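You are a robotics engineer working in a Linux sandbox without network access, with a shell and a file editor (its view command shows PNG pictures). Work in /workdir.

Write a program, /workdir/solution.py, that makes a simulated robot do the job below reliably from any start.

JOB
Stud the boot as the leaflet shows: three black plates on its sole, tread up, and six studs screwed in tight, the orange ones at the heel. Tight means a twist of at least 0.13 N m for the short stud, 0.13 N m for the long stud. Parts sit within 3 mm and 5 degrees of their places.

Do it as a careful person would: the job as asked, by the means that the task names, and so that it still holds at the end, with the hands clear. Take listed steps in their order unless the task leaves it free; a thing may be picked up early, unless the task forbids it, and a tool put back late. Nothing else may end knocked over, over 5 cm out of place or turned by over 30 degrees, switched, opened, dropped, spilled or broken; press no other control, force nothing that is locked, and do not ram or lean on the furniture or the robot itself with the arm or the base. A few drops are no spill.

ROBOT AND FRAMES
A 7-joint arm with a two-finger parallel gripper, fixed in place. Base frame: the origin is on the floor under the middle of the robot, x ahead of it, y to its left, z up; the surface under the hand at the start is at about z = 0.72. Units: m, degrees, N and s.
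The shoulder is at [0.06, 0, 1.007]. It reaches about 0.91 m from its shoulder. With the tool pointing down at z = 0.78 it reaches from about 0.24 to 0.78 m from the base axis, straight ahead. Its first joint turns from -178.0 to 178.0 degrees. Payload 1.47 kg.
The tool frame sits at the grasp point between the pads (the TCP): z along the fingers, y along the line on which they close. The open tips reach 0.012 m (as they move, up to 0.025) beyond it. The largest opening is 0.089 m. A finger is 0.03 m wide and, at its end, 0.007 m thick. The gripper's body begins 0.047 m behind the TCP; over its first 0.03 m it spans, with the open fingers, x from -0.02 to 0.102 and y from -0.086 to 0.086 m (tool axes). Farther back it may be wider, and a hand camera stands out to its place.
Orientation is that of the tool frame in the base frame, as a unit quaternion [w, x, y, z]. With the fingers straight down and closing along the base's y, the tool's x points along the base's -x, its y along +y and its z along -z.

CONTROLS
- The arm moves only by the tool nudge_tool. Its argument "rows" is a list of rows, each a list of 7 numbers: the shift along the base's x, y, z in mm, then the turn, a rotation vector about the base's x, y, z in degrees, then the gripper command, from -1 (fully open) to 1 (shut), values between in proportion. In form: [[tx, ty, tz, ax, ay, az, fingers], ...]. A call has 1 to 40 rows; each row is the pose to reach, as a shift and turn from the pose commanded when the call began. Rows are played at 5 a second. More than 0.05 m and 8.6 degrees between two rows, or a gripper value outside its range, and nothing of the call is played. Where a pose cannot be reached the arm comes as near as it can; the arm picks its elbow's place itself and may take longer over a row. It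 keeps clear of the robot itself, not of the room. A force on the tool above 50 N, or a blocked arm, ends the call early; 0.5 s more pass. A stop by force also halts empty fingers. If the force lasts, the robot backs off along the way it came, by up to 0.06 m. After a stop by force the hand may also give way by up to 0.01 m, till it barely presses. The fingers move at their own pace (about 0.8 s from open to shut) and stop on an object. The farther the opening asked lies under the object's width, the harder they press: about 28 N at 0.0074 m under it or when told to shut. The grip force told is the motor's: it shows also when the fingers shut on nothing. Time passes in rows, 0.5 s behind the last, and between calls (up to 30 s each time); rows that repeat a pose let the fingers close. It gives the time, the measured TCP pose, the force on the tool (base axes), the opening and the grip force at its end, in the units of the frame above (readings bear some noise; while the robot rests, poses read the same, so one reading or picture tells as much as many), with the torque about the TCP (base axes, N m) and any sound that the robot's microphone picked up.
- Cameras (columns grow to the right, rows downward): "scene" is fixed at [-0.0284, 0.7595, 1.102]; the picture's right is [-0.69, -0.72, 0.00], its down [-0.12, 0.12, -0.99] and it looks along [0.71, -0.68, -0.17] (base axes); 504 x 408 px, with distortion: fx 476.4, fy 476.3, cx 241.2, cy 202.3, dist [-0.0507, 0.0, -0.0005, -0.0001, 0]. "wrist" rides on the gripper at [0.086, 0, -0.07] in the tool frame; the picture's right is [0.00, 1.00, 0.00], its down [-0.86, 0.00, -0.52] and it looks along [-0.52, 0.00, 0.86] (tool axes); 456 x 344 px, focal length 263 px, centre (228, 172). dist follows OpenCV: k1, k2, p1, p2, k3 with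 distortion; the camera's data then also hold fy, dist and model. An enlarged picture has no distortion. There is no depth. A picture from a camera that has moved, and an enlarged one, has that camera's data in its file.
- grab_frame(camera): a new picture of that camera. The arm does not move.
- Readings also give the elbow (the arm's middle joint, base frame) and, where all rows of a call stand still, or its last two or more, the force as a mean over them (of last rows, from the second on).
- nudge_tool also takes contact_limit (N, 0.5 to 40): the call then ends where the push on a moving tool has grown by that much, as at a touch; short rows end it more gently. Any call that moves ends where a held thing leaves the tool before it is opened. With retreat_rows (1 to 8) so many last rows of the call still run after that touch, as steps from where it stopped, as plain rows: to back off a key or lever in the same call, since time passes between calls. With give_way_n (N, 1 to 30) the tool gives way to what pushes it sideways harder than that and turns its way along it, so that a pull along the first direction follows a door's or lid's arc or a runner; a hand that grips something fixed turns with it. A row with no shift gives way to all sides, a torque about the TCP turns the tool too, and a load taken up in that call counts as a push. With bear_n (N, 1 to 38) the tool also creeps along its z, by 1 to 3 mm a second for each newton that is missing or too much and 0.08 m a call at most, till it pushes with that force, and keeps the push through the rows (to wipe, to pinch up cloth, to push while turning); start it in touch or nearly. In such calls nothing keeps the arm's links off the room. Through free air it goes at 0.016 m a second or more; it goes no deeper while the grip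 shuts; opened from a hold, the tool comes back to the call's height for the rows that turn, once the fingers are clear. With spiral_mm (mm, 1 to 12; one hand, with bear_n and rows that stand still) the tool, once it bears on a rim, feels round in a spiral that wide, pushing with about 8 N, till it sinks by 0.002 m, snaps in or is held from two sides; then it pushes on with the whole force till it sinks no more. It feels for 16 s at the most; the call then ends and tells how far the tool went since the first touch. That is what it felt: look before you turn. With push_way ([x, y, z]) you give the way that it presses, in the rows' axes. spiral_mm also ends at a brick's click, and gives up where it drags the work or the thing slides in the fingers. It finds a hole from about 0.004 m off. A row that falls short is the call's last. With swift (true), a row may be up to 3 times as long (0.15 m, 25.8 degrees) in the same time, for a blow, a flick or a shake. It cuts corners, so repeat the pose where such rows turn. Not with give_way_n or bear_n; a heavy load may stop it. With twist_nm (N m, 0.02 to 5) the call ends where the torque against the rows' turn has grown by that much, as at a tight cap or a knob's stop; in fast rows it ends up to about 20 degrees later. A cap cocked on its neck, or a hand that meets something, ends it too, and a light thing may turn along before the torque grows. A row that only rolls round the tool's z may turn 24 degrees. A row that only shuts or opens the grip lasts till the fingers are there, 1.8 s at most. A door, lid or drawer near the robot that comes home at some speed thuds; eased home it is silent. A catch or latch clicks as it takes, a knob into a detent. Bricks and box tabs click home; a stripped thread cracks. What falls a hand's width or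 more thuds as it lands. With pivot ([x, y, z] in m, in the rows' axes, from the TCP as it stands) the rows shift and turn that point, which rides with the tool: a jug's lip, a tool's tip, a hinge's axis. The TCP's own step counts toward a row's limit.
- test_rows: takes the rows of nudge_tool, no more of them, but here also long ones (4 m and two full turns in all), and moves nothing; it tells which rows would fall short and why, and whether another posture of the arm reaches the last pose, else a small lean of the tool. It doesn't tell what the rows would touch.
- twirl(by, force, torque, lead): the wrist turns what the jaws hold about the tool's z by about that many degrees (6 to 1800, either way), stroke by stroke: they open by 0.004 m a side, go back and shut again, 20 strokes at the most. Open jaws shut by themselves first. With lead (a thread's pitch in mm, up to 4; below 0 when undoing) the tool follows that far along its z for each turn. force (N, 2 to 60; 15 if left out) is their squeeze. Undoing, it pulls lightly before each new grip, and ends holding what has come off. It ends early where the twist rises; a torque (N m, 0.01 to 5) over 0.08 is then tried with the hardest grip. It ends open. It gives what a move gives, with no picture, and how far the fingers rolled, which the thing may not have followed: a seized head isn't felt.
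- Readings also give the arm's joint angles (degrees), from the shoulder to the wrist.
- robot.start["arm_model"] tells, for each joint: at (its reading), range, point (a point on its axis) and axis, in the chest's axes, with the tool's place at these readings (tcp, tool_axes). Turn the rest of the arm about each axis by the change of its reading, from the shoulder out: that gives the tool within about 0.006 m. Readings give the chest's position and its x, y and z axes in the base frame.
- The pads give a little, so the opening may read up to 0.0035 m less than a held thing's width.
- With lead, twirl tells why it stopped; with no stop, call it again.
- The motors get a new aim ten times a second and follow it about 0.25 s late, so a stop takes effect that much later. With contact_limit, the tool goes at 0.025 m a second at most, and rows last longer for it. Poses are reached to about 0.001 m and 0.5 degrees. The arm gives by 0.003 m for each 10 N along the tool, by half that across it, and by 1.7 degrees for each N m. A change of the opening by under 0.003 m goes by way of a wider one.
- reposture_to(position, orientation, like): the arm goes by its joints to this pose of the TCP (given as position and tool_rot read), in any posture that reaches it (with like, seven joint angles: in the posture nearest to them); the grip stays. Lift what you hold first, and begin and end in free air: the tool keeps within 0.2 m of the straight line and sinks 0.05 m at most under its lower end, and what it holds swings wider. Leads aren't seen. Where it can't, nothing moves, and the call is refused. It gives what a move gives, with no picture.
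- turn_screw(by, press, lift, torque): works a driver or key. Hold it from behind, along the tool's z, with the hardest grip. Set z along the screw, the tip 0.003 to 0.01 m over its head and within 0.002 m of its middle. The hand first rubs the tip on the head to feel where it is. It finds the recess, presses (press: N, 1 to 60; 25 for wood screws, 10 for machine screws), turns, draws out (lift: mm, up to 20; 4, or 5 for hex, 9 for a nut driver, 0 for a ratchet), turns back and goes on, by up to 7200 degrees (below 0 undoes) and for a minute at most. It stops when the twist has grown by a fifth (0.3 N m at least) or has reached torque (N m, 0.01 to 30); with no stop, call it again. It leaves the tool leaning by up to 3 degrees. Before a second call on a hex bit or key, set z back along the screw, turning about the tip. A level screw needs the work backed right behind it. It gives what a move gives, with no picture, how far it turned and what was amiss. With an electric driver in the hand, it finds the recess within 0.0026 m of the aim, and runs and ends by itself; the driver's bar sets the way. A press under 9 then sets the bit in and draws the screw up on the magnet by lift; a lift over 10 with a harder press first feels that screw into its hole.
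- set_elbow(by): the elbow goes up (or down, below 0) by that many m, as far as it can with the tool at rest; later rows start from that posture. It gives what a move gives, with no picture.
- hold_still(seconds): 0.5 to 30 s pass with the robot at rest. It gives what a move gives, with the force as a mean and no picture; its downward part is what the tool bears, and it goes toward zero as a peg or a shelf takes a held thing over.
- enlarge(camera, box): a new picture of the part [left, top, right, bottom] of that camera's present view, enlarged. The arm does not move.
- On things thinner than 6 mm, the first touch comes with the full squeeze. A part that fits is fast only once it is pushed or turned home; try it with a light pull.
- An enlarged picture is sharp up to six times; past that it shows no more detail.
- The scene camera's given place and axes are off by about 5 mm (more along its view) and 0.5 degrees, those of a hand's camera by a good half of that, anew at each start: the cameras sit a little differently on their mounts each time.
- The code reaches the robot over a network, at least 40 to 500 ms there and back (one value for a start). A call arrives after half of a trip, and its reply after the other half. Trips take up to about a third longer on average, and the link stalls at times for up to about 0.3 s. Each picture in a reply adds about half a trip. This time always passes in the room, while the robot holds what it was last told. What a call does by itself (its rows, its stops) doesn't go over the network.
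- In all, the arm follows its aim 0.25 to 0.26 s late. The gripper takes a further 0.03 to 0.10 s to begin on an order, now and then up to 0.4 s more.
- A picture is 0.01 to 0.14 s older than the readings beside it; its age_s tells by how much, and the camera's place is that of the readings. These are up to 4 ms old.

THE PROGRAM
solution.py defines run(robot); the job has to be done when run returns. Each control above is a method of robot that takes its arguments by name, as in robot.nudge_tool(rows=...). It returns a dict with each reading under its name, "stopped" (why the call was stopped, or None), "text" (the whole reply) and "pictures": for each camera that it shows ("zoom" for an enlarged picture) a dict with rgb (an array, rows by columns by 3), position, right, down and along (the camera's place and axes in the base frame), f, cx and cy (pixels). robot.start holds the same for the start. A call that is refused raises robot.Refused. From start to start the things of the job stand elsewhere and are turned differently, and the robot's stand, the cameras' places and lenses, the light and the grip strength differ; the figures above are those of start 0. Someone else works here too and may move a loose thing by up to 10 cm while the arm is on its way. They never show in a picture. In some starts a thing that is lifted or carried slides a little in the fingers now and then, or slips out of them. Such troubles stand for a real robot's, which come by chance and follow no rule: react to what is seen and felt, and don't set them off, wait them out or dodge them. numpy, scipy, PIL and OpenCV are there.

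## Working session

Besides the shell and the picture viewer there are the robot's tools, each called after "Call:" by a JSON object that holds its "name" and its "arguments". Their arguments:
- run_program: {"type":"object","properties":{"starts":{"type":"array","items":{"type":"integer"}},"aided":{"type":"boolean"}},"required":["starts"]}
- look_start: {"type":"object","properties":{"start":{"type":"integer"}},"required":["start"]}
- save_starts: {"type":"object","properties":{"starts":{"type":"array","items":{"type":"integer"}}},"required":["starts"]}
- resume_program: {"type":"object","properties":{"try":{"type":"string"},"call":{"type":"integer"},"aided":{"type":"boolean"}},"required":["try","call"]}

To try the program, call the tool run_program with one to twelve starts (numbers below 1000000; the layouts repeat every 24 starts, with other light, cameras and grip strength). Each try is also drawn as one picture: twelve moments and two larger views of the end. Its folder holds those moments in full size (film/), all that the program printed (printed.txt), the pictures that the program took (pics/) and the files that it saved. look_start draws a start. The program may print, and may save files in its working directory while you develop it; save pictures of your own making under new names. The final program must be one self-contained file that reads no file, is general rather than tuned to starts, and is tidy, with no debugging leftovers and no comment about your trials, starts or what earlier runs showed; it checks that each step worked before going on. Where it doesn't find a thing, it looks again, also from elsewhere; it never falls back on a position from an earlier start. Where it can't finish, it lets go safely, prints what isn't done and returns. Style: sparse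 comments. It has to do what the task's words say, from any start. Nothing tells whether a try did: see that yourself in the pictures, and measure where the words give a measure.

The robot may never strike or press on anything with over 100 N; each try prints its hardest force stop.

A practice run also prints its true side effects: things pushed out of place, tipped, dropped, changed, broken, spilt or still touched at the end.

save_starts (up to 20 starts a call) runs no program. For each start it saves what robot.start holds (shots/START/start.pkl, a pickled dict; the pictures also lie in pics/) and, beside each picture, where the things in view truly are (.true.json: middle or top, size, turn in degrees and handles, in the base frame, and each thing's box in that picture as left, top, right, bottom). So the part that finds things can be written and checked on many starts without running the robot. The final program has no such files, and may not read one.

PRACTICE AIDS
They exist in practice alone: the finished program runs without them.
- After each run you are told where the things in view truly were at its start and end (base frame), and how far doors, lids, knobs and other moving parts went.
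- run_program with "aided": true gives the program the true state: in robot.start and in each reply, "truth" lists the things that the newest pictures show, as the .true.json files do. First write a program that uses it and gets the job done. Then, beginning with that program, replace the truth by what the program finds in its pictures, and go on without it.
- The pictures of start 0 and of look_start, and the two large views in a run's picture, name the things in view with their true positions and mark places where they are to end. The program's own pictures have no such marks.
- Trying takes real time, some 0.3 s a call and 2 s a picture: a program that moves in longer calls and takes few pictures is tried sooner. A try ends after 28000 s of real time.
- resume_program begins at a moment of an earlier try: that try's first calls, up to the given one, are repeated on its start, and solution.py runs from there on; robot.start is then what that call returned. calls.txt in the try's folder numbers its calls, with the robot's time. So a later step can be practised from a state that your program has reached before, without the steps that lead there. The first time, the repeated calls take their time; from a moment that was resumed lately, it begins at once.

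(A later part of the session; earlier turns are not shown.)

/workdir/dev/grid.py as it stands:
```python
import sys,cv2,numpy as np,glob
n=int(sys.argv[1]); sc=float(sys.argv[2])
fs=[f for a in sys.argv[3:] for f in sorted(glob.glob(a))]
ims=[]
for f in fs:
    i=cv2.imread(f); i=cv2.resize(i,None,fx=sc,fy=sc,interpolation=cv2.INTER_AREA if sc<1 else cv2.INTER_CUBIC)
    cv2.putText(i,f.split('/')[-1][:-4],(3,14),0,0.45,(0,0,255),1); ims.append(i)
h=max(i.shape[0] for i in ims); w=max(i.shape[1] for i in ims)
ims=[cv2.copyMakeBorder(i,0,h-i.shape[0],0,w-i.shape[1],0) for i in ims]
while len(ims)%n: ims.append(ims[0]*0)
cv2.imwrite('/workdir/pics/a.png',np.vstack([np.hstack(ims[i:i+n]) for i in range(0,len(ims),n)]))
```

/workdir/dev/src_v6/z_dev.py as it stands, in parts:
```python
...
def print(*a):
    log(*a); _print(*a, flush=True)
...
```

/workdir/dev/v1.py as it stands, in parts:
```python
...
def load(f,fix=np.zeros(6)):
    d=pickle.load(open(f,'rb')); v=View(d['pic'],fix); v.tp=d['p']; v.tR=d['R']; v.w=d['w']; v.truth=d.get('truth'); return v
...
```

Call:
{"name": "run_program", "arguments": {"starts": [96,97,98,99,100,101,102,103,104,105,106,107]}}

```text
start 96: the program ran to its end; ended at 1648 s after 706 calls; force stops 0; side effects: none; picture: runs/029_start96/film.png
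truly, at the start (base frame, m): toe plate middle [0.58, 0.21, 0.746], turned -2.0 degrees; heel plate middle [0.66, 0.215, 0.746], turned 3.0 degrees; ball plate middle [0.74, 0.208, 0.746], turned 0.0 degrees; short stud middle [0.512, -0.214, 0.742], turned 7.0 degrees; short stud middle [0.667, -0.24, 0.748], turned -73.0 degrees; short stud middle [0.672, -0.339, 0.739], turned 170.0 degrees; short stud middle [0.718, -0.338, 0.739], turned 10.0 degrees; long stud middle [0.522, -0.342, 0.745], turned -147.0 degrees; long stud middle [0.717, -0.195, 0.74], turned 178.0 degrees
truly, at the end (base frame, m): toe plate middle [0.652, -0.099, 0.902], turned -90.0 degrees; heel plate middle [0.655, 0.072, 0.902], turned -91.0 degrees; ball plate middle [0.655, -0.048, 0.902], turned -91.0 degrees; short stud middle [0.679, -0.048, 0.911], turned 4.0 degrees; short stud middle [0.631, -0.048, 0.911], turned -55.0 degrees; short stud middle [0.624, -0.098, 0.911], turned 118.0 degrees; short stud middle [0.68, -0.099, 0.911], turned -3.0 degrees; long stud middle [0.634, 0.072, 0.913], turned -168.0 degrees; long stud middle [0.677, 0.072, 0.913], turned 11.0 degrees; boot on its last middle [0.655, -0.03, 0.818], turned -90.0 degrees; boot stud work board middle [0.655, -0.03, 0.731], turned -90.0 degrees
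Trouble: the long stud slipped out
Done: heel plate.
Done: ball plate.
Done: toe plate.
Done: stud 1 of the heel plate, 0.31 N m.
Done: stud 2 of the heel plate, 0.28 N m.
Done: stud 1 of the ball plate, 0.28 N m.
Done: stud 2 of the ball plate, 0.26 N m.
Done: stud 1 of the toe plate, 0.25 N m.
Done: stud 2 of the toe plate, 0.24 N m.

start 97: the program ran to its end; ended at 1378 s after 534 calls; force stops 0; side effects: none; picture: runs/029_start97/film.png
truly, at the start (base frame, m): toe plate middle [0.53, 0.36, 0.746], turned -2.0 degrees; heel plate middle [0.61, 0.365, 0.746], turned 3.0 degrees; ball plate middle [0.69, 0.358, 0.746], turned 0.0 degrees; short stud middle [0.473, -0.068, 0.742], turned 13.0 degrees; short stud middle [0.606, -0.053, 0.739], turned 79.0 degrees; short stud middle [0.616, -0.234, 0.728], turned 173.0 degrees; short stud middle [0.713, -0.109, 0.742], turned 102.0 degrees; long stud middle [0.527, -0.208, 0.745], turned 87.0 degrees; long stud middle [0.717, -0.075, 0.745], turned 64.0 degrees; boot on its last middle [0.605, 0.12, 0.818], turned -90.0 degrees
truly, at the end (base frame, m): toe plate middle [0.602, 0.051, 0.902], turned -90.0 degrees; heel plate middle [0.605, 0.222, 0.902], turned -91.0 degrees; ball plate middle [0.605, 0.102, 0.902], turned -90.0 degrees; short stud middle [0.581, 0.102, 0.911], turned 15.0 degrees; short stud middle [0.63, 0.051, 0.911], turned 127.0 degrees; short stud middle [0.574, 0.051, 0.911], turned -171.0 degrees; short stud middle [0.629, 0.102, 0.911], turned 74.0 degrees; long stud middle [0.584, 0.222, 0.913], turned 82.0 degrees; long stud middle [0.627, 0.222, 0.913], turned 18.0 degrees; boot on its last middle [0.605, 0.12, 0.818], turned -90.0 degrees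; boot stud work board middle [0.605, 0.12, 0.731], turned -90.0 degrees
Done: heel plate.
Done: ball plate.
Done: toe plate.
Done: stud 1 of the heel plate, 0.32 N m.
Done: stud 2 of the heel plate, 0.38 N m.
Done: stud 1 of the ball plate, 0.27 N m.
Done: stud 2 of the ball plate, 0.35 N m.
Done: stud 1 of the toe plate, 0.28 N m.
Done: stud 2 of the toe plate, 0.29 N m.

start 98: the program ran to its end; ended at 1465 s after 505 calls; force stops 0; side effects: none; picture: runs/029_start98/film.png
truly, at the start (base frame, m): toe plate middle [0.58, 0.36, 0.746], turned -2.0 degrees; heel plate middle [0.66, 0.365, 0.746], turned 3.0 degrees; ball plate middle [0.74, 0.358, 0.746], turned 0.0 degrees; short stud middle [0.525, -0.026, 0.742], turned 123.0 degrees; short stud middle [0.667, -0.09, 0.748], turned -73.0 degrees; short stud middle [0.667, -0.152, 0.748], turned -56.0 degrees; short stud middle [0.693, -0.211, 0.742], turned -37.0 degrees; long stud middle [0.461, -0.119, 0.729], turned 86.0 degrees; long stud middle [0.741, -0.056, 0.745], turned 71.0 degrees
truly, at the end (base frame, m): toe plate middle [0.653, 0.051, 0.902], turned 90.0 degrees; heel plate middle [0.655, 0.222, 0.902], turned -91.0 degrees; ball plate middle [0.655, 0.102, 0.902], turned -91.0 degrees; short stud middle [0.68, 0.051, 0.911], turned 128.0 degrees; short stud middle [0.679, 0.102, 0.911], turned -107.0 degrees; short stud middle [0.631, 0.102, 0.911], turned -46.0 degrees; short stud middle [0.624, 0.052, 0.911], turned -51.0 degrees; long stud middle [0.677, 0.222, 0.913], turned -164.0 degrees; long stud middle [0.634, 0.222, 0.913], turned 138.0 degrees; boot on its last middle [0.655, 0.12, 0.818], turned -90.0 degrees; boot stud work board middle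 [0.655, 0.12, 0.731], turned -90.0 degrees
Done: heel plate.
Done: ball plate.
Done: toe plate.
Done: stud 1 of the heel plate, 0.37 N m.
Done: stud 2 of the heel plate, 0.34 N m.
Done: stud 1 of the ball plate, 0.33 N m.
Done: stud 2 of the ball plate, 0.31 N m.
Done: stud 1 of the toe plate, 0.34 N m.
Done: stud 2 of the toe plate, 0.31 N m.

start 99: the program ran to its end; ended at 1440 s after 513 calls; force stops 0; side effects: none; picture: runs/029_start99/film.png
truly, at the start (base frame, m): toe plate middle [0.53, 0.46, 0.746], turned -2.0 degrees; heel plate middle [0.61, 0.465, 0.746], turned 3.0 degrees; ball plate middle [0.69, 0.458, 0.746], turned 0.0 degrees; short stud middle [0.473, 0.091, 0.742], turned 53.0 degrees; short stud middle [0.64, 0.046, 0.742], turned -57.0 degrees; short stud middle [0.617, -0.052, 0.748], turned -56.0 degrees; short stud middle [0.679, -0.052, 0.748], turned -39.0 degrees; long stud middle [0.501, -0.043, 0.745], turned -83.0 degrees; boot on its last middle [0.605, 0.22, 0.818], turned -90.0 degrees
truly, at the end (base frame, m): toe plate middle [0.602, 0.151, 0.902], turned 90.0 degrees; heel plate middle [0.605, 0.322, 0.902], turned -91.0 degrees; ball plate middle [0.605, 0.202, 0.902], turned -91.0 degrees; short stud middle [0.574, 0.152, 0.911], turned 76.0 degrees; short stud middle [0.63, 0.151, 0.911], turned 11.0 degrees; short stud middle [0.629, 0.202, 0.911], turned -34.0 degrees; short stud middle [0.581, 0.202, 0.911], turned -34.0 degrees; long stud middle [0.584, 0.322, 0.913], turned -88.0 degrees; long stud middle [0.627, 0.322, 0.913], turned 30.0 degrees; boot on its last middle [0.605, 0.22, 0.818], turned -90.0 degrees; boot stud work board middle [0.605, 0.22, 0.731], turned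 -90.0 degrees
Done: heel plate.
Done: ball plate.
Done: toe plate.
Done: stud 1 of the heel plate, 0.33 N m.
Done: stud 2 of the heel plate, 0.31 N m.
Done: stud 1 of the ball plate, 0.29 N m.
Done: stud 2 of the ball plate, 0.26 N m.
Done: stud 1 of the toe plate, 0.30 N m.
Done: stud 2 of the toe plate, 0.27 N m.

start 100: the program ran to its end; ended at 1567 s after 652 calls; force stops 0; side effects: none; picture: runs/029_start100/film.png
truly, at the start (base frame, m): toe plate middle [0.53, 0.26, 0.746], turned -2.0 degrees; heel plate middle [0.61, 0.265, 0.746], turned 3.0 degrees; short stud middle [0.569, -0.154, 0.739], turned -98.0 degrees; short stud middle [0.628, -0.159, 0.742], turned 56.0 degrees; short stud middle [0.617, -0.252, 0.748], turned -56.0 degrees; short stud middle [0.669, -0.292, 0.742], turned 28.0 degrees; long stud middle [0.576, -0.311, 0.745], turned -45.0 degrees; long stud middle [0.772, -0.223, 0.729], turned 172.0 degrees
truly, at the end (base frame, m): toe plate middle [0.602, -0.049, 0.902], turned -90.0 degrees; heel plate middle [0.605, 0.122, 0.902], turned -91.0 degrees; ball plate middle [0.605, 0.002, 0.902], turned -91.0 degrees; short stud middle [0.63, -0.049, 0.911], turned 62.0 degrees; short stud middle [0.574, -0.048, 0.911], turned -180.0 degrees; short stud middle [0.581, 0.002, 0.911], turned -54.0 degrees; short stud middle [0.629, 0.002, 0.911], turned 5.0 degrees; long stud middle [0.584, 0.122, 0.913], turned -44.0 degrees; long stud middle [0.627, 0.122, 0.913], turned 12.0 degrees; boot on its last middle [0.605, 0.02, 0.818], turned -90.0 degrees; boot stud work board middle [0.605, 0.02, 0.731], turned -90.0 degrees
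Trouble: the long stud slipped out
Done: heel plate.
Done: ball plate.
Done: toe plate.
Done: stud 1 of the heel plate, 0.33 N m.
Done: stud 2 of the heel plate, 0.30 N m.
Done: stud 1 of the ball plate, 0.31 N m.
Done: stud 2 of the ball plate, 0.29 N m.
Done: stud 1 of the toe plate, 0.31 N m.
Done: stud 2 of the toe plate, 0.28 N m.

start 101: the program ran to its end; ended at 1311 s after 471 calls; force stops 0; side effects: none; picture: runs/029_start101/film.png
truly, at the start (base frame, m): toe plate middle [0.53, 0.21, 0.746], turned -2.0 degrees; heel plate middle [0.61, 0.215, 0.746], turned 3.0 degrees; ball plate middle [0.69, 0.208, 0.746], turned 0.0 degrees; short stud middle [0.555, -0.24, 0.748], turned -90.0 degrees; short stud middle [0.617, -0.24, 0.748], turned -73.0 degrees; short stud middle [0.656, -0.36, 0.742], turned 2.0 degrees; short stud middle [0.779, -0.259, 0.731], turned -29.0 degrees; long stud middle [0.594, -0.343, 0.745], turned -144.0 degrees; long stud middle [0.722, -0.191, 0.745], turned -84.0 degrees; boot on its last middle [0.605, -0.03, 0.818], turned -90.0 degrees
truly, at the end (base frame, m): toe plate middle [0.603, -0.099, 0.902], turned -90.0 degrees; heel plate middle [0.605, 0.072, 0.902], turned -91.0 degrees; ball plate middle [0.605, -0.048, 0.902], turned -90.0 degrees; short stud middle [0.629, -0.048, 0.911], turned -116.0 degrees; short stud middle [0.581, -0.048, 0.911], turned -56.0 degrees; short stud middle [0.574, -0.098, 0.911], turned 2.0 degrees; short stud middle [0.63, -0.099, 0.911], turned -63.0 degrees; long stud middle [0.627, 0.072, 0.913], turned -170.0 degrees; long stud middle [0.584, 0.072, 0.913], turned -108.0 degrees; boot on its last middle [0.605, -0.03, 0.818], turned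 -90.0 degrees; boot stud work board middle [0.605, -0.03, 0.731], turned -90.0 degrees
Done: heel plate.
Done: ball plate.
Done: toe plate.
Done: stud 1 of the heel plate, 0.32 N m.
Done: stud 2 of the heel plate, 0.27 N m.
Done: stud 1 of the ball plate, 0.27 N m.
Done: stud 2 of the ball plate, 0.27 N m.
Done: stud 1 of the toe plate, 0.26 N m.
Done: stud 2 of the toe plate, 0.24 N m.

start 102: the program ran to its end; ended at 1490 s after 573 calls; force stops 0; side effects: none; picture: runs/029_start102/film.png
truly, at the start (base frame, m): toe plate middle [0.53, 0.26, 0.746], turned -2.0 degrees; heel plate middle [0.61, 0.265, 0.746], turned 3.0 degrees; ball plate middle [0.69, 0.258, 0.746], turned 0.0 degrees; short stud middle [0.519, -0.179, 0.739], turned 79.0 degrees; short stud middle [0.594, -0.16, 0.742], turned 161.0 degrees; short stud middle [0.582, -0.337, 0.728], turned -69.0 degrees; short stud middle [0.708, -0.263, 0.742], turned -3.0 degrees; long stud middle [0.517, -0.313, 0.745], turned -96.0 degrees; long stud middle [0.769, -0.214, 0.729], turned 84.0 degrees
truly, at the end (base frame, m): toe plate middle [0.603, -0.049, 0.902], turned -90.0 degrees; heel plate middle [0.605, 0.122, 0.902], turned -91.0 degrees; ball plate middle [0.605, 0.002, 0.902], turned -91.0 degrees; short stud middle [0.63, -0.049, 0.911], turned -178.0 degrees; short stud middle [0.574, -0.048, 0.911], turned -179.0 degrees; short stud middle [0.629, 0.002, 0.911], turned -113.0 degrees; short stud middle [0.581, 0.002, 0.911], turned -55.0 degrees; long stud middle [0.584, 0.122, 0.913], turned -106.0 degrees; long stud middle [0.627, 0.122, 0.913], turned 133.0 degrees; boot on its last middle [0.605, 0.02, 0.818], turned -90.0 degrees;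 boot stud work board middle [0.605, 0.02, 0.731], turned -90.0 degrees
Done: heel plate.
Done: ball plate.
Done: toe plate.
Done: stud 1 of the heel plate, 0.37 N m.
Done: stud 2 of the heel plate, 0.33 N m.
Done: stud 1 of the ball plate, 0.31 N m.
Done: stud 2 of the ball plate, 0.29 N m.
Done: stud 1 of the toe plate, 0.30 N m.
Done: stud 2 of the toe plate, 0.27 N m.

start 103: the program ran to its end; ended at 1430 s after 540 calls; force stops 0; side effects: none; picture: runs/029_start103/film.png
truly, at the start (base frame, m): toe plate middle [0.53, 0.21, 0.746], turned -2.0 degrees; heel plate middle [0.61, 0.215, 0.746], turned 3.0 degrees; ball plate middle [0.69, 0.208, 0.746], turned 0.0 degrees; short stud middle [0.5, -0.204, 0.742], turned 105.0 degrees; short stud middle [0.617, -0.24, 0.748], turned -73.0 degrees; short stud middle [0.596, -0.356, 0.742], turned 76.0 degrees; short stud middle [0.667, -0.34, 0.739], turned -170.0 degrees; long stud middle [0.488, -0.329, 0.745], turned 110.0 degrees; long stud middle [0.718, -0.221, 0.745], turned 142.0 degrees; boot on its last middle [0.605, -0.03, 0.818], turned -90.0 degrees
truly, at the end (base frame, m): toe plate middle [0.603, -0.099, 0.902], turned -90.0 degrees; heel plate middle [0.605, 0.072, 0.902], turned -91.0 degrees; ball plate middle [0.606, -0.048, 0.902], turned -91.0 degrees; short stud middle [0.63, -0.048, 0.911], turned -40.0 degrees; short stud middle [0.582, -0.048, 0.911], turned -58.0 degrees; short stud middle [0.575, -0.098, 0.911], turned 61.0 degrees; short stud middle [0.631, -0.098, 0.911], turned -2.0 degrees; long stud middle [0.584, 0.072, 0.913], turned 69.0 degrees; long stud middle [0.627, 0.072, 0.913], turned 127.0 degrees; boot on its last middle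 [0.605, -0.03, 0.818], turned -90.0 degrees; boot stud work board middle [0.605, -0.03, 0.731], turned -90.0 degrees
Done: heel plate.
Done: ball plate.
Done: toe plate.
Done: stud 1 of the heel plate, 0.36 N m.
Done: stud 2 of the heel plate, 0.35 N m.
Done: stud 1 of the ball plate, 0.30 N m.
Done: stud 2 of the ball plate, 0.31 N m.
Done: stud 1 of the toe plate, 0.28 N m.
Done: stud 2 of the toe plate, 0.28 N m.

start 104: the program ran to its end; ended at 1497 s after 544 calls; force stops 0; side effects: none; picture: runs/029_start104/film.png
truly, at the start (base frame, m): toe plate middle [0.53, 0.36, 0.746], turned -2.0 degrees; heel plate middle [0.61, 0.365, 0.746], turned 3.0 degrees; ball plate middle [0.69, 0.358, 0.746], turned 0.0 degrees; short stud middle [0.512, -0.071, 0.742], turned -45.0 degrees; short stud middle [0.608, -0.049, 0.742], turned -37.0 degrees; short stud middle [0.602, -0.229, 0.729], turned 44.0 degrees; short stud middle [0.655, -0.253, 0.729], turned 65.0 degrees; long stud middle [0.518, -0.206, 0.745], turned -1.0 degrees; long stud middle [0.735, -0.115, 0.745], turned -82.0 degrees; boot on its last middle [0.605, 0.12, 0.818], turned -90.0 degrees; boot stud work board middle [0.605, 0.12, 0.731], turned -90.0 degrees
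truly, at the end (base frame, m): toe plate middle [0.602, 0.051, 0.902], turned -90.0 degrees; heel plate middle [0.605, 0.222, 0.902], turned -91.0 degrees; ball plate middle [0.605, 0.102, 0.902], turned 89.0 degrees; short stud middle [0.581, 0.102, 0.911], turned -45.0 degrees; short stud middle [0.629, 0.102, 0.911], turned 13.0 degrees; short stud middle [0.574, 0.052, 0.911], turned 129.0 degrees; short stud middle [0.63, 0.052, 0.911], turned 7.0 degrees; long stud middle [0.584, 0.223, 0.913], turned 20.0 degrees; long stud middle [0.627, 0.222, 0.913], turned -42.0 degrees; boot on its last middle [0.605, 0.12, 0.818], turned -90.0 degrees; boot stud work board middle [0.605, 0.12, 0.731], turned -90.0 degrees
Done: heel plate.
Done: ball plate.
Done: toe plate.
Done: stud 1 of the heel plate, 0.39 N m.
Done: stud 2 of the heel plate, 0.36 N m.
Done: stud 1 of the ball plate, 0.36 N m.
Done: stud 2 of the ball plate, 0.29 N m.
Done: stud 1 of the toe plate, 0.28 N m.
Done: stud 2 of the toe plate, 0.30 N m.

start 105: the program ran to its end; ended at 141 s after 118 calls; force stops 0; side effects: none; picture: runs/029_start105/film.png
truly, at the start (base frame, m): toe plate middle [0.53, 0.46, 0.746], turned -2.0 degrees; heel plate middle [0.61, 0.465, 0.746], turned 3.0 degrees; ball plate middle [0.69, 0.458, 0.746], turned 0.0 degrees; short stud middle [0.568, 0.048, 0.739], turned -20.0 degrees; short stud middle [0.611, 0.058, 0.742], turned -86.0 degrees; short stud middle [0.617, -0.052, 0.748], turned -56.0 degrees; short stud middle [0.68, -0.085, 0.742], turned 28.0 degrees; long stud middle [0.483, -0.045, 0.745], turned 96.0 degrees; long stud middle [0.729, 0.021, 0.745], turned 24.0 degrees
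truly, at the end (base frame, m): toe plate middle [0.53, 0.46, 0.746], turned -2.0 degrees; heel plate middle [0.605, 0.322, 0.902], turned -90.0 degrees; ball plate middle [0.733, 0.487, 0.736], turned -171.0 degrees; short stud middle [0.568, 0.048, 0.739], turned -20.0 degrees; short stud middle [0.611, 0.058, 0.742], turned -86.0 degrees; short stud middle [0.617, -0.052, 0.748], turned -56.0 degrees; short stud middle [0.68, -0.085, 0.742], turned 28.0 degrees; long stud middle [0.483, -0.045, 0.745], turned 96.0 degrees; long stud middle [0.729, 0.021, 0.745], turned 24.0 degrees; boot on its last middle [0.605, 0.22, 0.818], turned -90.0 degrees; boot stud work board middle [0.605, 0.22, 0.731], turned -90.0 degrees
Trouble: the ball plate slipped out
Trouble: no ball plate can be gripped
Trouble: no ball plate can be gripped
Trouble: no ball plate can be gripped
Trouble: no ball plate can be gripped
Trouble: no ball plate can be gripped
Trouble: no ball plate can be gripped
Done: heel plate.
Not done: ball plate.
Not done: toe plate.
Not done: stud 1 of the heel plate.
Not done: stud 2 of the heel plate.
Not done: stud 1 of the ball plate.
Not done: stud 2 of the ball plate.
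Not done: stud 1 of the toe plate.
Not done: stud 2 of the toe plate.

start 106: the program ran to its end; ended at 1629 s after 610 calls; force stops 0; side effects: none; picture: runs/029_start106/film.png
truly, at the start (base frame, m): toe plate middle [0.53, 0.46, 0.746], turned -2.0 degrees; heel plate middle [0.61, 0.465, 0.746], turned 3.0 degrees; ball plate middle [0.69, 0.458, 0.746], turned 0.0 degrees; short stud middle [0.449, 0.064, 0.731], turned -49.0 degrees; short stud middle [0.602, 0.048, 0.739], turned 9.0 degrees; short stud middle [0.592, -0.088, 0.739], turned 170.0 degrees; short stud middle [0.679, -0.052, 0.748], turned -39.0 degrees; long stud middle [0.466, -0.063, 0.745], turned 121.0 degrees; long stud middle [0.68, 0.045, 0.745], turned 125.0 degrees; boot on its last middle [0.605, 0.22, 0.818], turned -90.0 degrees
truly, at the end (base frame, m): toe plate middle [0.602, 0.151, 0.902], turned -90.0 degrees; heel plate middle [0.605, 0.322, 0.902], turned -91.0 degrees; ball plate middle [0.605, 0.202, 0.902], turned -91.0 degrees; short stud middle [0.629, 0.202, 0.911], turned -98.0 degrees; short stud middle [0.63, 0.152, 0.911], turned -109.0 degrees; short stud middle [0.574, 0.152, 0.911], turned -165.0 degrees; short stud middle [0.581, 0.202, 0.911], turned -37.0 degrees; long stud middle [0.584, 0.323, 0.913], turned 148.0 degrees; long stud middle [0.627, 0.322, 0.913], turned -155.0 degrees; boot on its last middle [0.605, 0.22, 0.818], turned -90.0 degrees; boot stud work board middle [0.605, 0.22, 0.731], turned -90.0 degrees
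Trouble: the toe plate slipped out
Done: heel plate.
Done: ball plate.
Done: toe plate.
Done: stud 1 of the heel plate, 0.39 N m.
Done: stud 2 of the heel plate, 0.38 N m.
Done: stud 1 of the ball plate, 0.36 N m.
Done: stud 2 of the ball plate, 0.32 N m.
Done: stud 1 of the toe plate, 0.32 N m.
Done: stud 2 of the toe plate, 0.31 N m.

start 107: the program ran to its end; ended at 1478 s after 560 calls; force stops 0; side effects: none; picture: runs/029_start107/film.png
truly, at the start (base frame, m): toe plate middle [0.58, 0.21, 0.746], turned -2.0 degrees; heel plate middle [0.66, 0.215, 0.746], turned 3.0 degrees; ball plate middle [0.74, 0.208, 0.746], turned 0.0 degrees; short stud middle [0.568, -0.243, 0.739], turned 89.0 degrees; short stud middle [0.628, -0.202, 0.742], turned -5.0 degrees; short stud middle [0.635, -0.341, 0.742], turned 62.0 degrees; short stud middle [0.702, -0.386, 0.731], turned -122.0 degrees; long stud middle [0.555, -0.386, 0.734], turned -101.0 degrees; long stud middle [0.716, -0.21, 0.745], turned -15.0 degrees
truly, at the end (base frame, m): toe plate middle [0.653, -0.099, 0.902], turned -90.0 degrees; heel plate middle [0.655, 0.072, 0.902], turned -91.0 degrees; ball plate middle [0.655, -0.048, 0.902], turned -91.0 degrees; short stud middle [0.681, -0.099, 0.911], turned 179.0 degrees; short stud middle [0.679, -0.048, 0.911], turned 0.0 degrees; short stud middle [0.631, -0.048, 0.911], turned 122.0 degrees; short stud middle [0.625, -0.098, 0.911], turned 177.0 degrees; long stud middle [0.634, 0.072, 0.913], turned -112.0 degrees; long stud middle [0.677, 0.072, 0.913], turned 126.0 degrees; boot on its last middle [0.655, -0.03, 0.818], turned -90.0 degrees; boot stud work board middle [0.655, -0.03, 0.731],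 turned -90.0 degrees
Done: heel plate.
Done: ball plate.
Done: toe plate.
Done: stud 1 of the heel plate, 0.40 N m.
Done: stud 2 of the heel plate, 0.36 N m.
Done: stud 1 of the ball plate, 0.31 N m.
Done: stud 2 of the ball plate, 0.33 N m.
Done: stud 1 of the toe plate, 0.30 N m.
Done: stud 2 of the toe plate, 0.29 N m.
```

View /workdir/runs/029_start105/film.png

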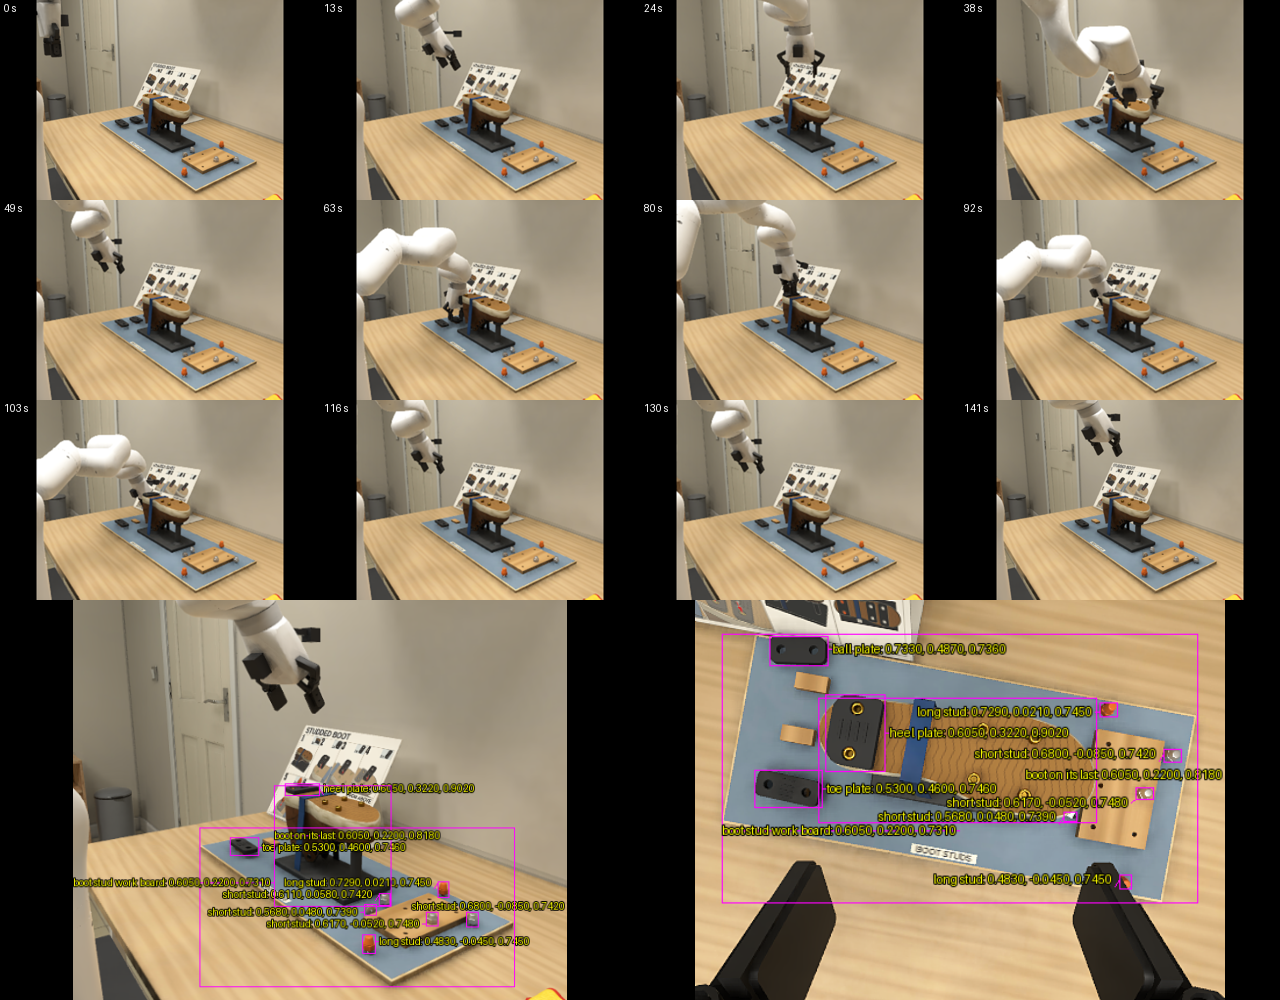

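```bash
cd /workdir; ls runs/029_start105 runs/029_start105/pics | head -120; cat runs/029_start105/calls.txt | sed -n 60,118p | tr '\n' ';'
```

```text
runs/029_start105:
calls.txt
film
film.png
pics
printed.txt
solution.py

runs/029_start105/pics:
000_scene.json
000_scene.png
000_wrist.json
000_wrist.png
003_wrist.json
003_wrist.png
007_zoom.json
007_zoom.png
010_zoom.json
010_zoom.png
014_zoom.json
014_zoom.png
017_zoom.json
017_zoom.png
021_zoom.json
021_zoom.png
024_zoom.json
024_zoom.png
028_zoom.json
028_zoom.png
032_zoom.json
032_zoom.png
035_zoom.json
035_zoom.png
040_zoom.json
040_zoom.png
047_wrist.json
047_wrist.png
048_zoom.json
048_zoom.png
049_zoom.json
049_zoom.png
050_zoom.json
050_zoom.png
055_zoom.json
055_zoom.png
065_zoom.json
065_zoom.png
070_zoom.json
070_zoom.png
079_zoom.json
079_zoom.png
086_zoom.json
086_zoom.png
096_zoom.json
096_zoom.png
102_wrist.json
102_wrist.png
103_zoom.json
103_zoom.png
104_zoom.json
104_zoom.png
109_wrist.json
109_wrist.png
110_zoom.json
110_zoom.png
111_zoom.json
111_zoom.png
115_wrist.json
115_wrist.png
116_zoom.json
116_zoom.png
117_zoom.json
117_zoom.png
122_wrist.json
122_wrist.png
123_zoom.json
123_zoom.png
124_zoom.json
124_zoom.png
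129_wrist.json
129_wrist.png
130_zoom.json
130_zoom.png
131_zoom.json
131_zoom.png
135_wrist.json
135_wrist.png
136_zoom.json
136_zoom.png
137_zoom.json
137_zoom.png
60 76.9 s nudge_tool;61 77.9 s nudge_tool;62 80.2 s nudge_tool;63 81.6 s nudge_tool;64 82.9 s nudge_tool;65 84.3 s nudge_tool;66 84.4 s enlarge;67 86.6 s nudge_tool;68 88.3 s reposture_to;69 90.2 s reposture_to;70 92.1 s nudge_tool;71 92.3 s enlarge;72 95.0 s nudge_tool;73 96.6 s nudge_tool;74 97.7 s nudge_tool;75 98.9 s nudge_tool;76 100.3 s nudge_tool;77 101.4 s nudge_tool;78 103.0 s nudge_tool;79 103.3 s enlarge;80 105.8 s reposture_to;81 107.8 s nudge_tool;82 109.9 s reposture_to;83 111.0 s nudge_tool;84 111.1 s grab_frame;85 111.3 s enlarge;86 111.8 s enlarge;87 113.9 s nudge_tool;88 114.7 s reposture_to;89 115.8 s nudge_tool;90 115.9 s grab_frame;91 116.2 s enlarge;92 116.6 s enlarge;93 118.7 s nudge_tool;94 119.6 s reposture_to;95 120.6 s nudge_tool;96 120.8 s grab_frame;97 121.0 s enlarge;98 121.5 s enlarge;99 123.5 s nudge_tool;100 124.4 s reposture_to;101 125.5 s nudge_tool;102 125.6 s grab_frame;103 125.9 s enlarge;104 126.3 s enlarge;105 128.5 s nudge_tool;106 129.4 s reposture_to;107 130.4 s nudge_tool;108 130.5 s grab_frame;109 130.8 s enlarge;110 131.3 s enlarge;111 133.4 s nudge_tool;112 134.3 s reposture_to;113 135.4 s nudge_tool;114 135.5 s grab_frame;115 135.8 s enlarge;116 136.2 s enlarge;117 139.2 s reposture_to;118 141.0 s nudge_tool;
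```

```bash
cd /workdir; cat dev/lib.py | head -40; cat dev/cover.py; ls shots | head -30; sed -n 1,40p dev/t13.py
```

```text
import glob,pickle,time,sys,os
for f in sorted(glob.glob('/workdir/src/[a-y]_*.py')): exec(compile(open(f).read(),f,'exec'))
np.set_printoptions(precision=4, suppress=True, linewidth=200,legacy='1.25')
log=print
def load(f,mount=np.zeros(6),w=None):
    d=pickle.load(open(f,'rb'))
    if d['pic']['rgb'].ndim<3: d['pic']['rgb']=cv2.imdecode(d['pic']['rgb'],1)
    if 'mount' in d and not np.any(mount): mount=d['mount']
    tool=Pose(d['p'],d['R']); pic=d['pic']
    u,_,vv=np.linalg.svd(np.stack([pic[k] for k in ("right","down","along")],1)); told=Pose(np.array(pic['position']),u@vv)
    eye=Pose(*d['eye']) if 'eye' in d else tool.inv()@told@Pose(mount[:3],turn(mount[3:]))
    v=View(pic,tool,w or d['w'] or 0.089,eye); v.truth=d.get('truth'); v.told=told; v.d=d; return v
def show(ims,n=4,f='/workdir/pics/a.png'):
    ims=[np.clip(i,0,255).astype(np.uint8) for i in ims]; ims=[np.dstack([i]*3) if i.ndim==2 else i for i in ims]
    h=max(i.shape[0] for i in ims); w=max(i.shape[1] for i in ims)
    ims=[cv2.copyMakeBorder(i,0,h-i.shape[0],0,w-i.shape[1],0) for i in ims]
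    while len(ims)%n: ims.append(ims[0]*0)
    cv2.imwrite(f,np.vstack([np.hstack(ims[i:i+n]) for i in range(0,len(ims),n)])[...,::-1])
def draw(v,shape,pose,col=(0,255,0),im=None,k=2):
    if im is None: im=cv2.resize(v.rgb.astype(np.uint8),None,fx=k,fy=k,interpolation=cv2.INTER_CUBIC)
    _,px,_,_=shape.outline(v,pose); sh=v.shows(px)
    for p,s in zip(px,sh): cv2.circle(im,tuple(np.round((p+0.5)*k-0.5).astype(int).tolist()),1,col if s else (255,0,0),-1)
    return im
def crop(v,im,P,r=0.02,k=2,size=300):
    c=(v.pixel(P)+0.5)*k; h=r*v.scale(P)*k
    M=np.array([[size/2/h,0,size/2-c[0]*size/2/h],[0,size/2/h,size/2-c[1]*size/2/h]])
    return cv2.warpAffine(im,M,(size,size))
def label(im,t):
    for i,l in enumerate(t.split('\n')): cv2.putText(im,l,(3,14+14*i),0,0.45,(200,0,200),1)
    return im
import re
def runlog(d):
    return open(d+'/log.txt').read() if os.path.exists(d+'/log.txt') else open(d+'/printed.txt').read()
def bootof(d):
    m=re.search(r'#(\d+)\] boot \[([^\]]*)\] (\S+)',runlog(d)); return Pose(np.array(m[2].split(),float),turn(float(m[3])*Z))
# python cover.py plate|stud N seed
__name__='x'; exec(open('/workdir/dev/t6.py').read())
__name__='__main__'; from multiprocessing import Pool
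kind,N,seed=sys.argv[1],int(sys.argv[2]),int(sys.argv[3])
def settle(st,sh,xy,yaw,others):
    boxes=np.concatenate([st.floors(),others.reshape(-1,2,3)]); best=(9,None)
    pts=np.array([[x,y,0] for x in np.linspace(-1,1,15)*sh.half[0] for y in np.linspace(-1,1,9)*sh.half[1]]); pts=pts[sh.solid(pts*0.97+[0,0,0.004])]
    for rx in range(-32,33,2):
        Rs=turn(yaw*Z)@turn(np.array([[rx,ry,0] for ry in range(-32,33,2)]))
        P=np.einsum('kij,nj->kni',Rs,pts)+np.append(xy,0)
        inside=((P[...,None,:2]>boxes[:,0,:2])&(P[...,None,:2]<boxes[:,1,:2])).all(-1)
        z=((inside*boxes[:,1,2]).max(-1)-P[...,2]).max(1); c=z+0.004*Rs[:,2,2]+1e-5*np.hypot(rx,np.arange(-32,33,2)); k=c.argmin()
        if c[k]<best[0]: best=c[k],Pose(np.append(xy,z[k]),Rs[k])
    return best[1]
def sample(i):
    rng=np.random.default_rng([seed,i]); st,ch=layout(int(rng.integers(24))); now=np.array([0,-10,0,100,0,80,0.])
    plates=[p for sh in PLATES for p in st.parts if p.shape is sh]; studs=[p for p in st.parts if p.shape in STUDS]
    if kind=='plate':
        k=int(rng.integers(len(plates))); sh=plates[k].shape; st.parts=plates[k+1:]+studs
    else:
        k=int(rng.integers(len(studs))); sh=studs[k].shape; st.parts=studs[k+1:]
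    others=np.array([st.box_of(p.shape,p.pose) for p in st.parts])
    while True:
        if kind=='plate':
            xy=rng.uniform([-0.15,0.0],[0.14,0.3]); pose=settle(st,sh,xy,rng.uniform(0,360),others)
            if box_distance(pose@sh.hull,np.array([((-0.03,-0.08,0.03),(0.03,0.11,0.2))])).min()<0: continue
        else:
            xy=rng.uniform([-0.22,-0.34],[0.18,0.15]); tilt=rng.choice(sh.tilts,p=np.array([1 if t==sh.lying else 0.1 for t in sh.tilts])/(1+0.1*(len(sh.tilts)-1)))
            R=turn(rng.uniform(0,360)*Z)@turn(tilt*Y); f=st.floors(); lv=(((xy>f[:,0,:2])&(xy<f[:,1,:2])).all(1)*f[:,1,2]).max()
            pose=sh.resting(xy,R,lv)
            if box_distance(pose@sh.hull,np.concatenate([f,others.reshape(-1,2,3),[((-0.03,-0.08,0.025),(0.03,0.11,0.2))]])).min()<-1e-4: continue
        break
    part=Sighting(sh,st.boot@pose); st.parts.append(part); pl=Planner(ch,st); t0=time.time()
    g=plan_grasp(pl,part,now); ok=g and pl.route(now,g.way.posture,hand_boxes(g.width,g.play))
    if not g and 'plan_shove' in globals(): ok=-1 if plan_shove(pl,part,now) else 0
    return dict(i=i,boot=st.boot.p,xy=xy,z=pose.p[2],tilt=part.tilt,name=sh.name,cost=g and g.cost,route=ok,t=time.time()-t0,hull=(pose@sh.hull)[:,:2])
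if len(sys.argv)>4:
    print({k:v for k,v in sample(int(sys.argv[4])).items() if k!='hull'}); sys.exit()
with Pool(2) as p: out=p.map(sample,range(N),1)
S=2000; im=np.full((1500,900,3),255,np.uint8); px=lambda q:(np.asarray(q)[...,:2]*[S,-S]+[480,680]).astype(np.int32)
st=Station(Pose(np.array([0.605,0,0.72]),np.eye(3)))
for b in np.concatenate([st.floors()[1:],st.BOOT]): cv2.rectangle(im,tuple(px(b[0]).tolist()),tuple(px(b[1]).tolist()),(0,0,0),1)
for o in out:
    col=((200,0,200) if o['route']==-1 else (255,0,0)) if o['cost'] is None else (0,0,255) if not o['route'] else (0,170,0) if o['cost']<(8 if kind=='plate' else 12) else (200,170,0)
    cv2.circle(im,tuple(px(o['xy']).tolist()),6,col,-1)
    if o['cost'] is None: cv2.polylines(im,[cv2.convexHull(px(o['hull']))],True,col,1); cv2.putText(im,f"{o['i']}",tuple((px(o['xy'])+6).tolist()),0,0.4,(0,0,0),1)
im=im[:760] if kind=='plate' else im[340:1420]
cv2.imwrite(f'/workdir/pics/cover_{kind}.png',im[...,::-1])
print(kind,'no plan',sum(o['cost'] is None for o in out),'shove',sum(o['route']==-1 for o in out),'no route',sum(o['cost'] is not None and not o['route'] for o in out),'of',N,'max t',max(o['t'] for o in out))
0
1
10
11
12
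13
14
15
16
17
18
19
2
20
21
22
23
3
4
5
6
7
8
9
# replay plate inspects of a run offline: python t13.py run_dir [from# to#]
exec(open('/workdir/dev/lib.py').read())
def parse(d):
    for m in re.finditer(r"#(\d+)\]\s+inspect \[([^\]]*)\] (None|\('([\w ]+)', (\d+), array\(\[([^\]]*)\]\), (-?\d+)\))",runlog(d)):
        yield int(m[1]),np.array(m[2].split(),float)*MM,m[4],m[5] and int(m[5]),m[6] and np.array(m[6].split(','),float)*MM
def say(st,s): return s and (s.shape.name,round(s.tilt),((st.boot.inv()@s.middle)/MM).round(1),round(s.share,2))
if __name__=='__main__':
    def case(s,n,shapes,within,earlier=None,near=None):
        d=f'/workdir/runs/022_start{s}'; st=Station(bootof(d)); rec={r[0]:r for r in parse(d)}; v=load(f'{d}/v{n:03d}.pkl'); t0=time.time()
        seen=identify(v,st,shapes,st.boot@rec[n][1],within,earlier); print(s,n,'was',rec[n][2:],'now',say(st,seen),round(time.time()-t0,1)); return seen
    H,B,T=PLATES
    case(24,72,[B,T],0.025)
    e=case(26,127,[B,T],0.025); case(26,128,[T],0.012,e)
    e=case(29,21,PLATES,0.025); case(29,22,[H],0.012,e)
    case(34,74,[T],0.025); case(33,42,[B],0.03); case(26,68,[T],0.03)
    case(38,82,[B,T],0.025); case(38,83,[B,T],0.025); case(38,83,[T],0.045); case(38,82,[T],0.045)
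    case(28,26,PLATES,0.025); case(28,26,[H],0.045); case(28,25,[H],0.045); case(28,25,[B],0.045); case(28,25,[T],0.045)
```

```bash
cd /workdir; python3 dev/grid.py 3 1 runs/029_start105/pics/086_zoom.png runs/029_start105/pics/096_zoom.png runs/029_start105/pics/102_wrist.png runs/029_start105/pics/103_zoom.png runs/029_start105/pics/104_zoom.png; ls -la pics/a.png
```

```text
-rw-r--r-- 1 agent agent 857187 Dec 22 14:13 pics/a.png
```

View /workdir/pics/a.png

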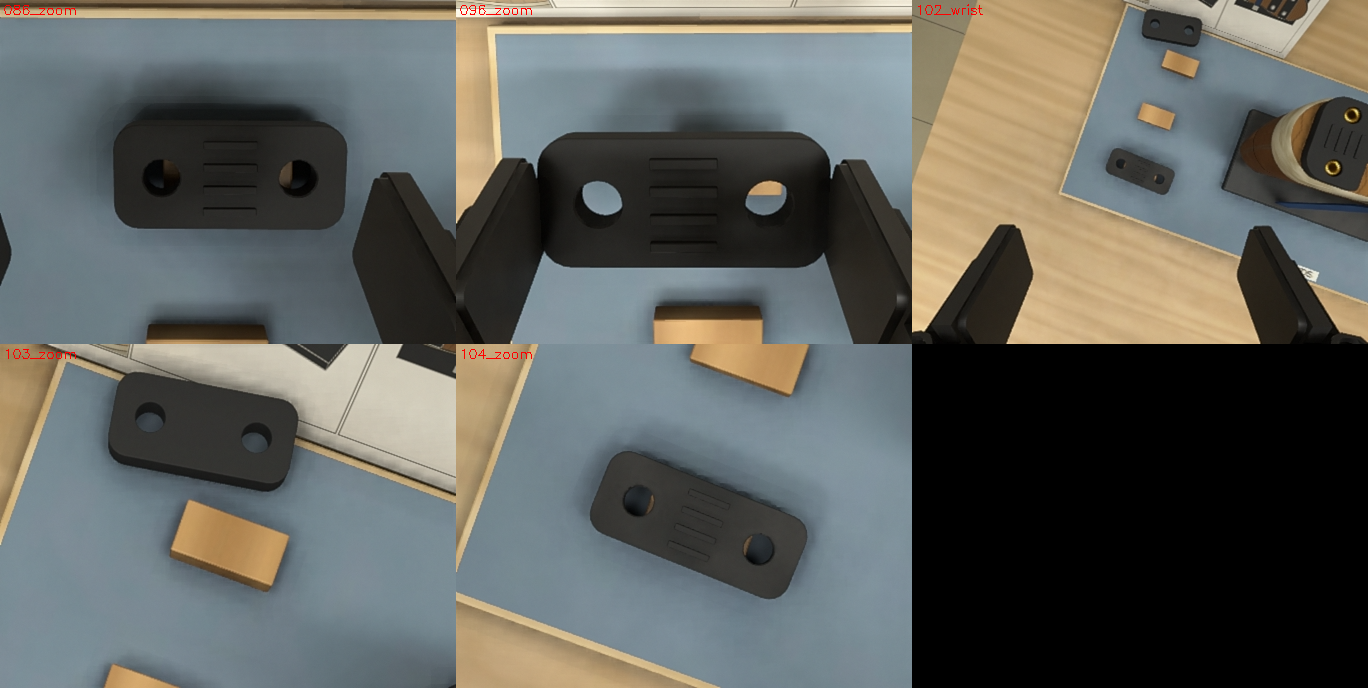

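```bash
cd /workdir; cmp solution.py dev/solution_v6_final.py && echo same; sed -n 1,30p dev/t6.py; python3 - <<'E'
import json,glob
for s in range(24):
    for f in glob.glob(f'/workdir/shots/{s}/pics/*.true.json'):
        d=json.load(open(f)); d=d if isinstance(d,list) else d.get('things',d)
        b=[t for t in d if 'board' in t['name'] or 'last' in t['name']]
        for t in d:
            if 'leaf' in t['name'] or 'sheet' in t['name']: print(s,f[-20:],t,b and b[0].get('centre'))
E
```

```text
same
exec(open('/workdir/dev/lib.py').read())
import json
def layout(s):
    T={}
    for f in glob.glob(f'/workdir/shots/{s}/pics/*.true.json'):
        d=json.load(open(f)); d=d if isinstance(d,list) else d.get('things',d)
        for t in d: T[(t['name'],tuple(np.round(t['centre'],3)))]=t
    T=list(T.values()); B=np.round((np.array([t for t in T if t['name']=='heel plate'][0]['centre'])-[0.005,0.245,0])/0.005)*0.005; B[2]=0.72
    st=Station(Pose(B,np.eye(3)))
    for t in T:
        c=np.array(t['centre'])
        if t['name'].endswith('plate'):
            sh=[p for p in PLATES if p.name==t['name']][0]; st.parts.append(Sighting(sh,sh.resting(c,turn((t['yaw']+90)*Z),0.741)))
        elif t['name'].endswith('stud'):
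            sh=LONG if t['name'][0]=='l' else SHORT; tilt=min(sh.tilts,key=lambda a:abs(a-t['tilt']))
            R=turn((t['yaw']+90*(0<tilt<180))*Z)@turn(tilt*Y)
            lv=min((0.72,0.731,0.737),key=lambda l:abs((sh.resting(c,R,l)@sh.middle)[2]-c[2]))
            st.parts.append(Sighting(sh,sh.resting(c,R,lv)))
    return st,Chain(pickle.load(open(f'/workdir/shots/{s}/start.pkl','rb')))
if __name__=='__main__':
  for s in map(int,sys.argv[1:]):
    st,ch=layout(s); pl=Planner(ch,st); now=np.array([0,-10,0,100,0,80,0.]); print('start',s,st.boot.p)
    for part in list(st.parts):
        t0=time.time(); g=plan_grasp(pl,part,now); t1=time.time()
        head=f'  {part.shape.name:10s} t{part.tilt:3.0f} {((part.middle-st.boot.p)*1000).round().astype(int)}'
        if g is None: print(head,'NO PLAN'); continue
        lean=angle(g.way.goal.R[:,2],-Z); keep=st.parts; st.parts=[p for p in keep if p is not part]
        r0=None
        if isinstance(part.shape,Slab): kind='seat'; w=plan_seat(pl,g,g.way.posture)
        elif ready_to_screw(g.grip): kind='socket'; w=plan_socket(pl,g,g.way.posture,st.boot@SOCKETS[5])
```

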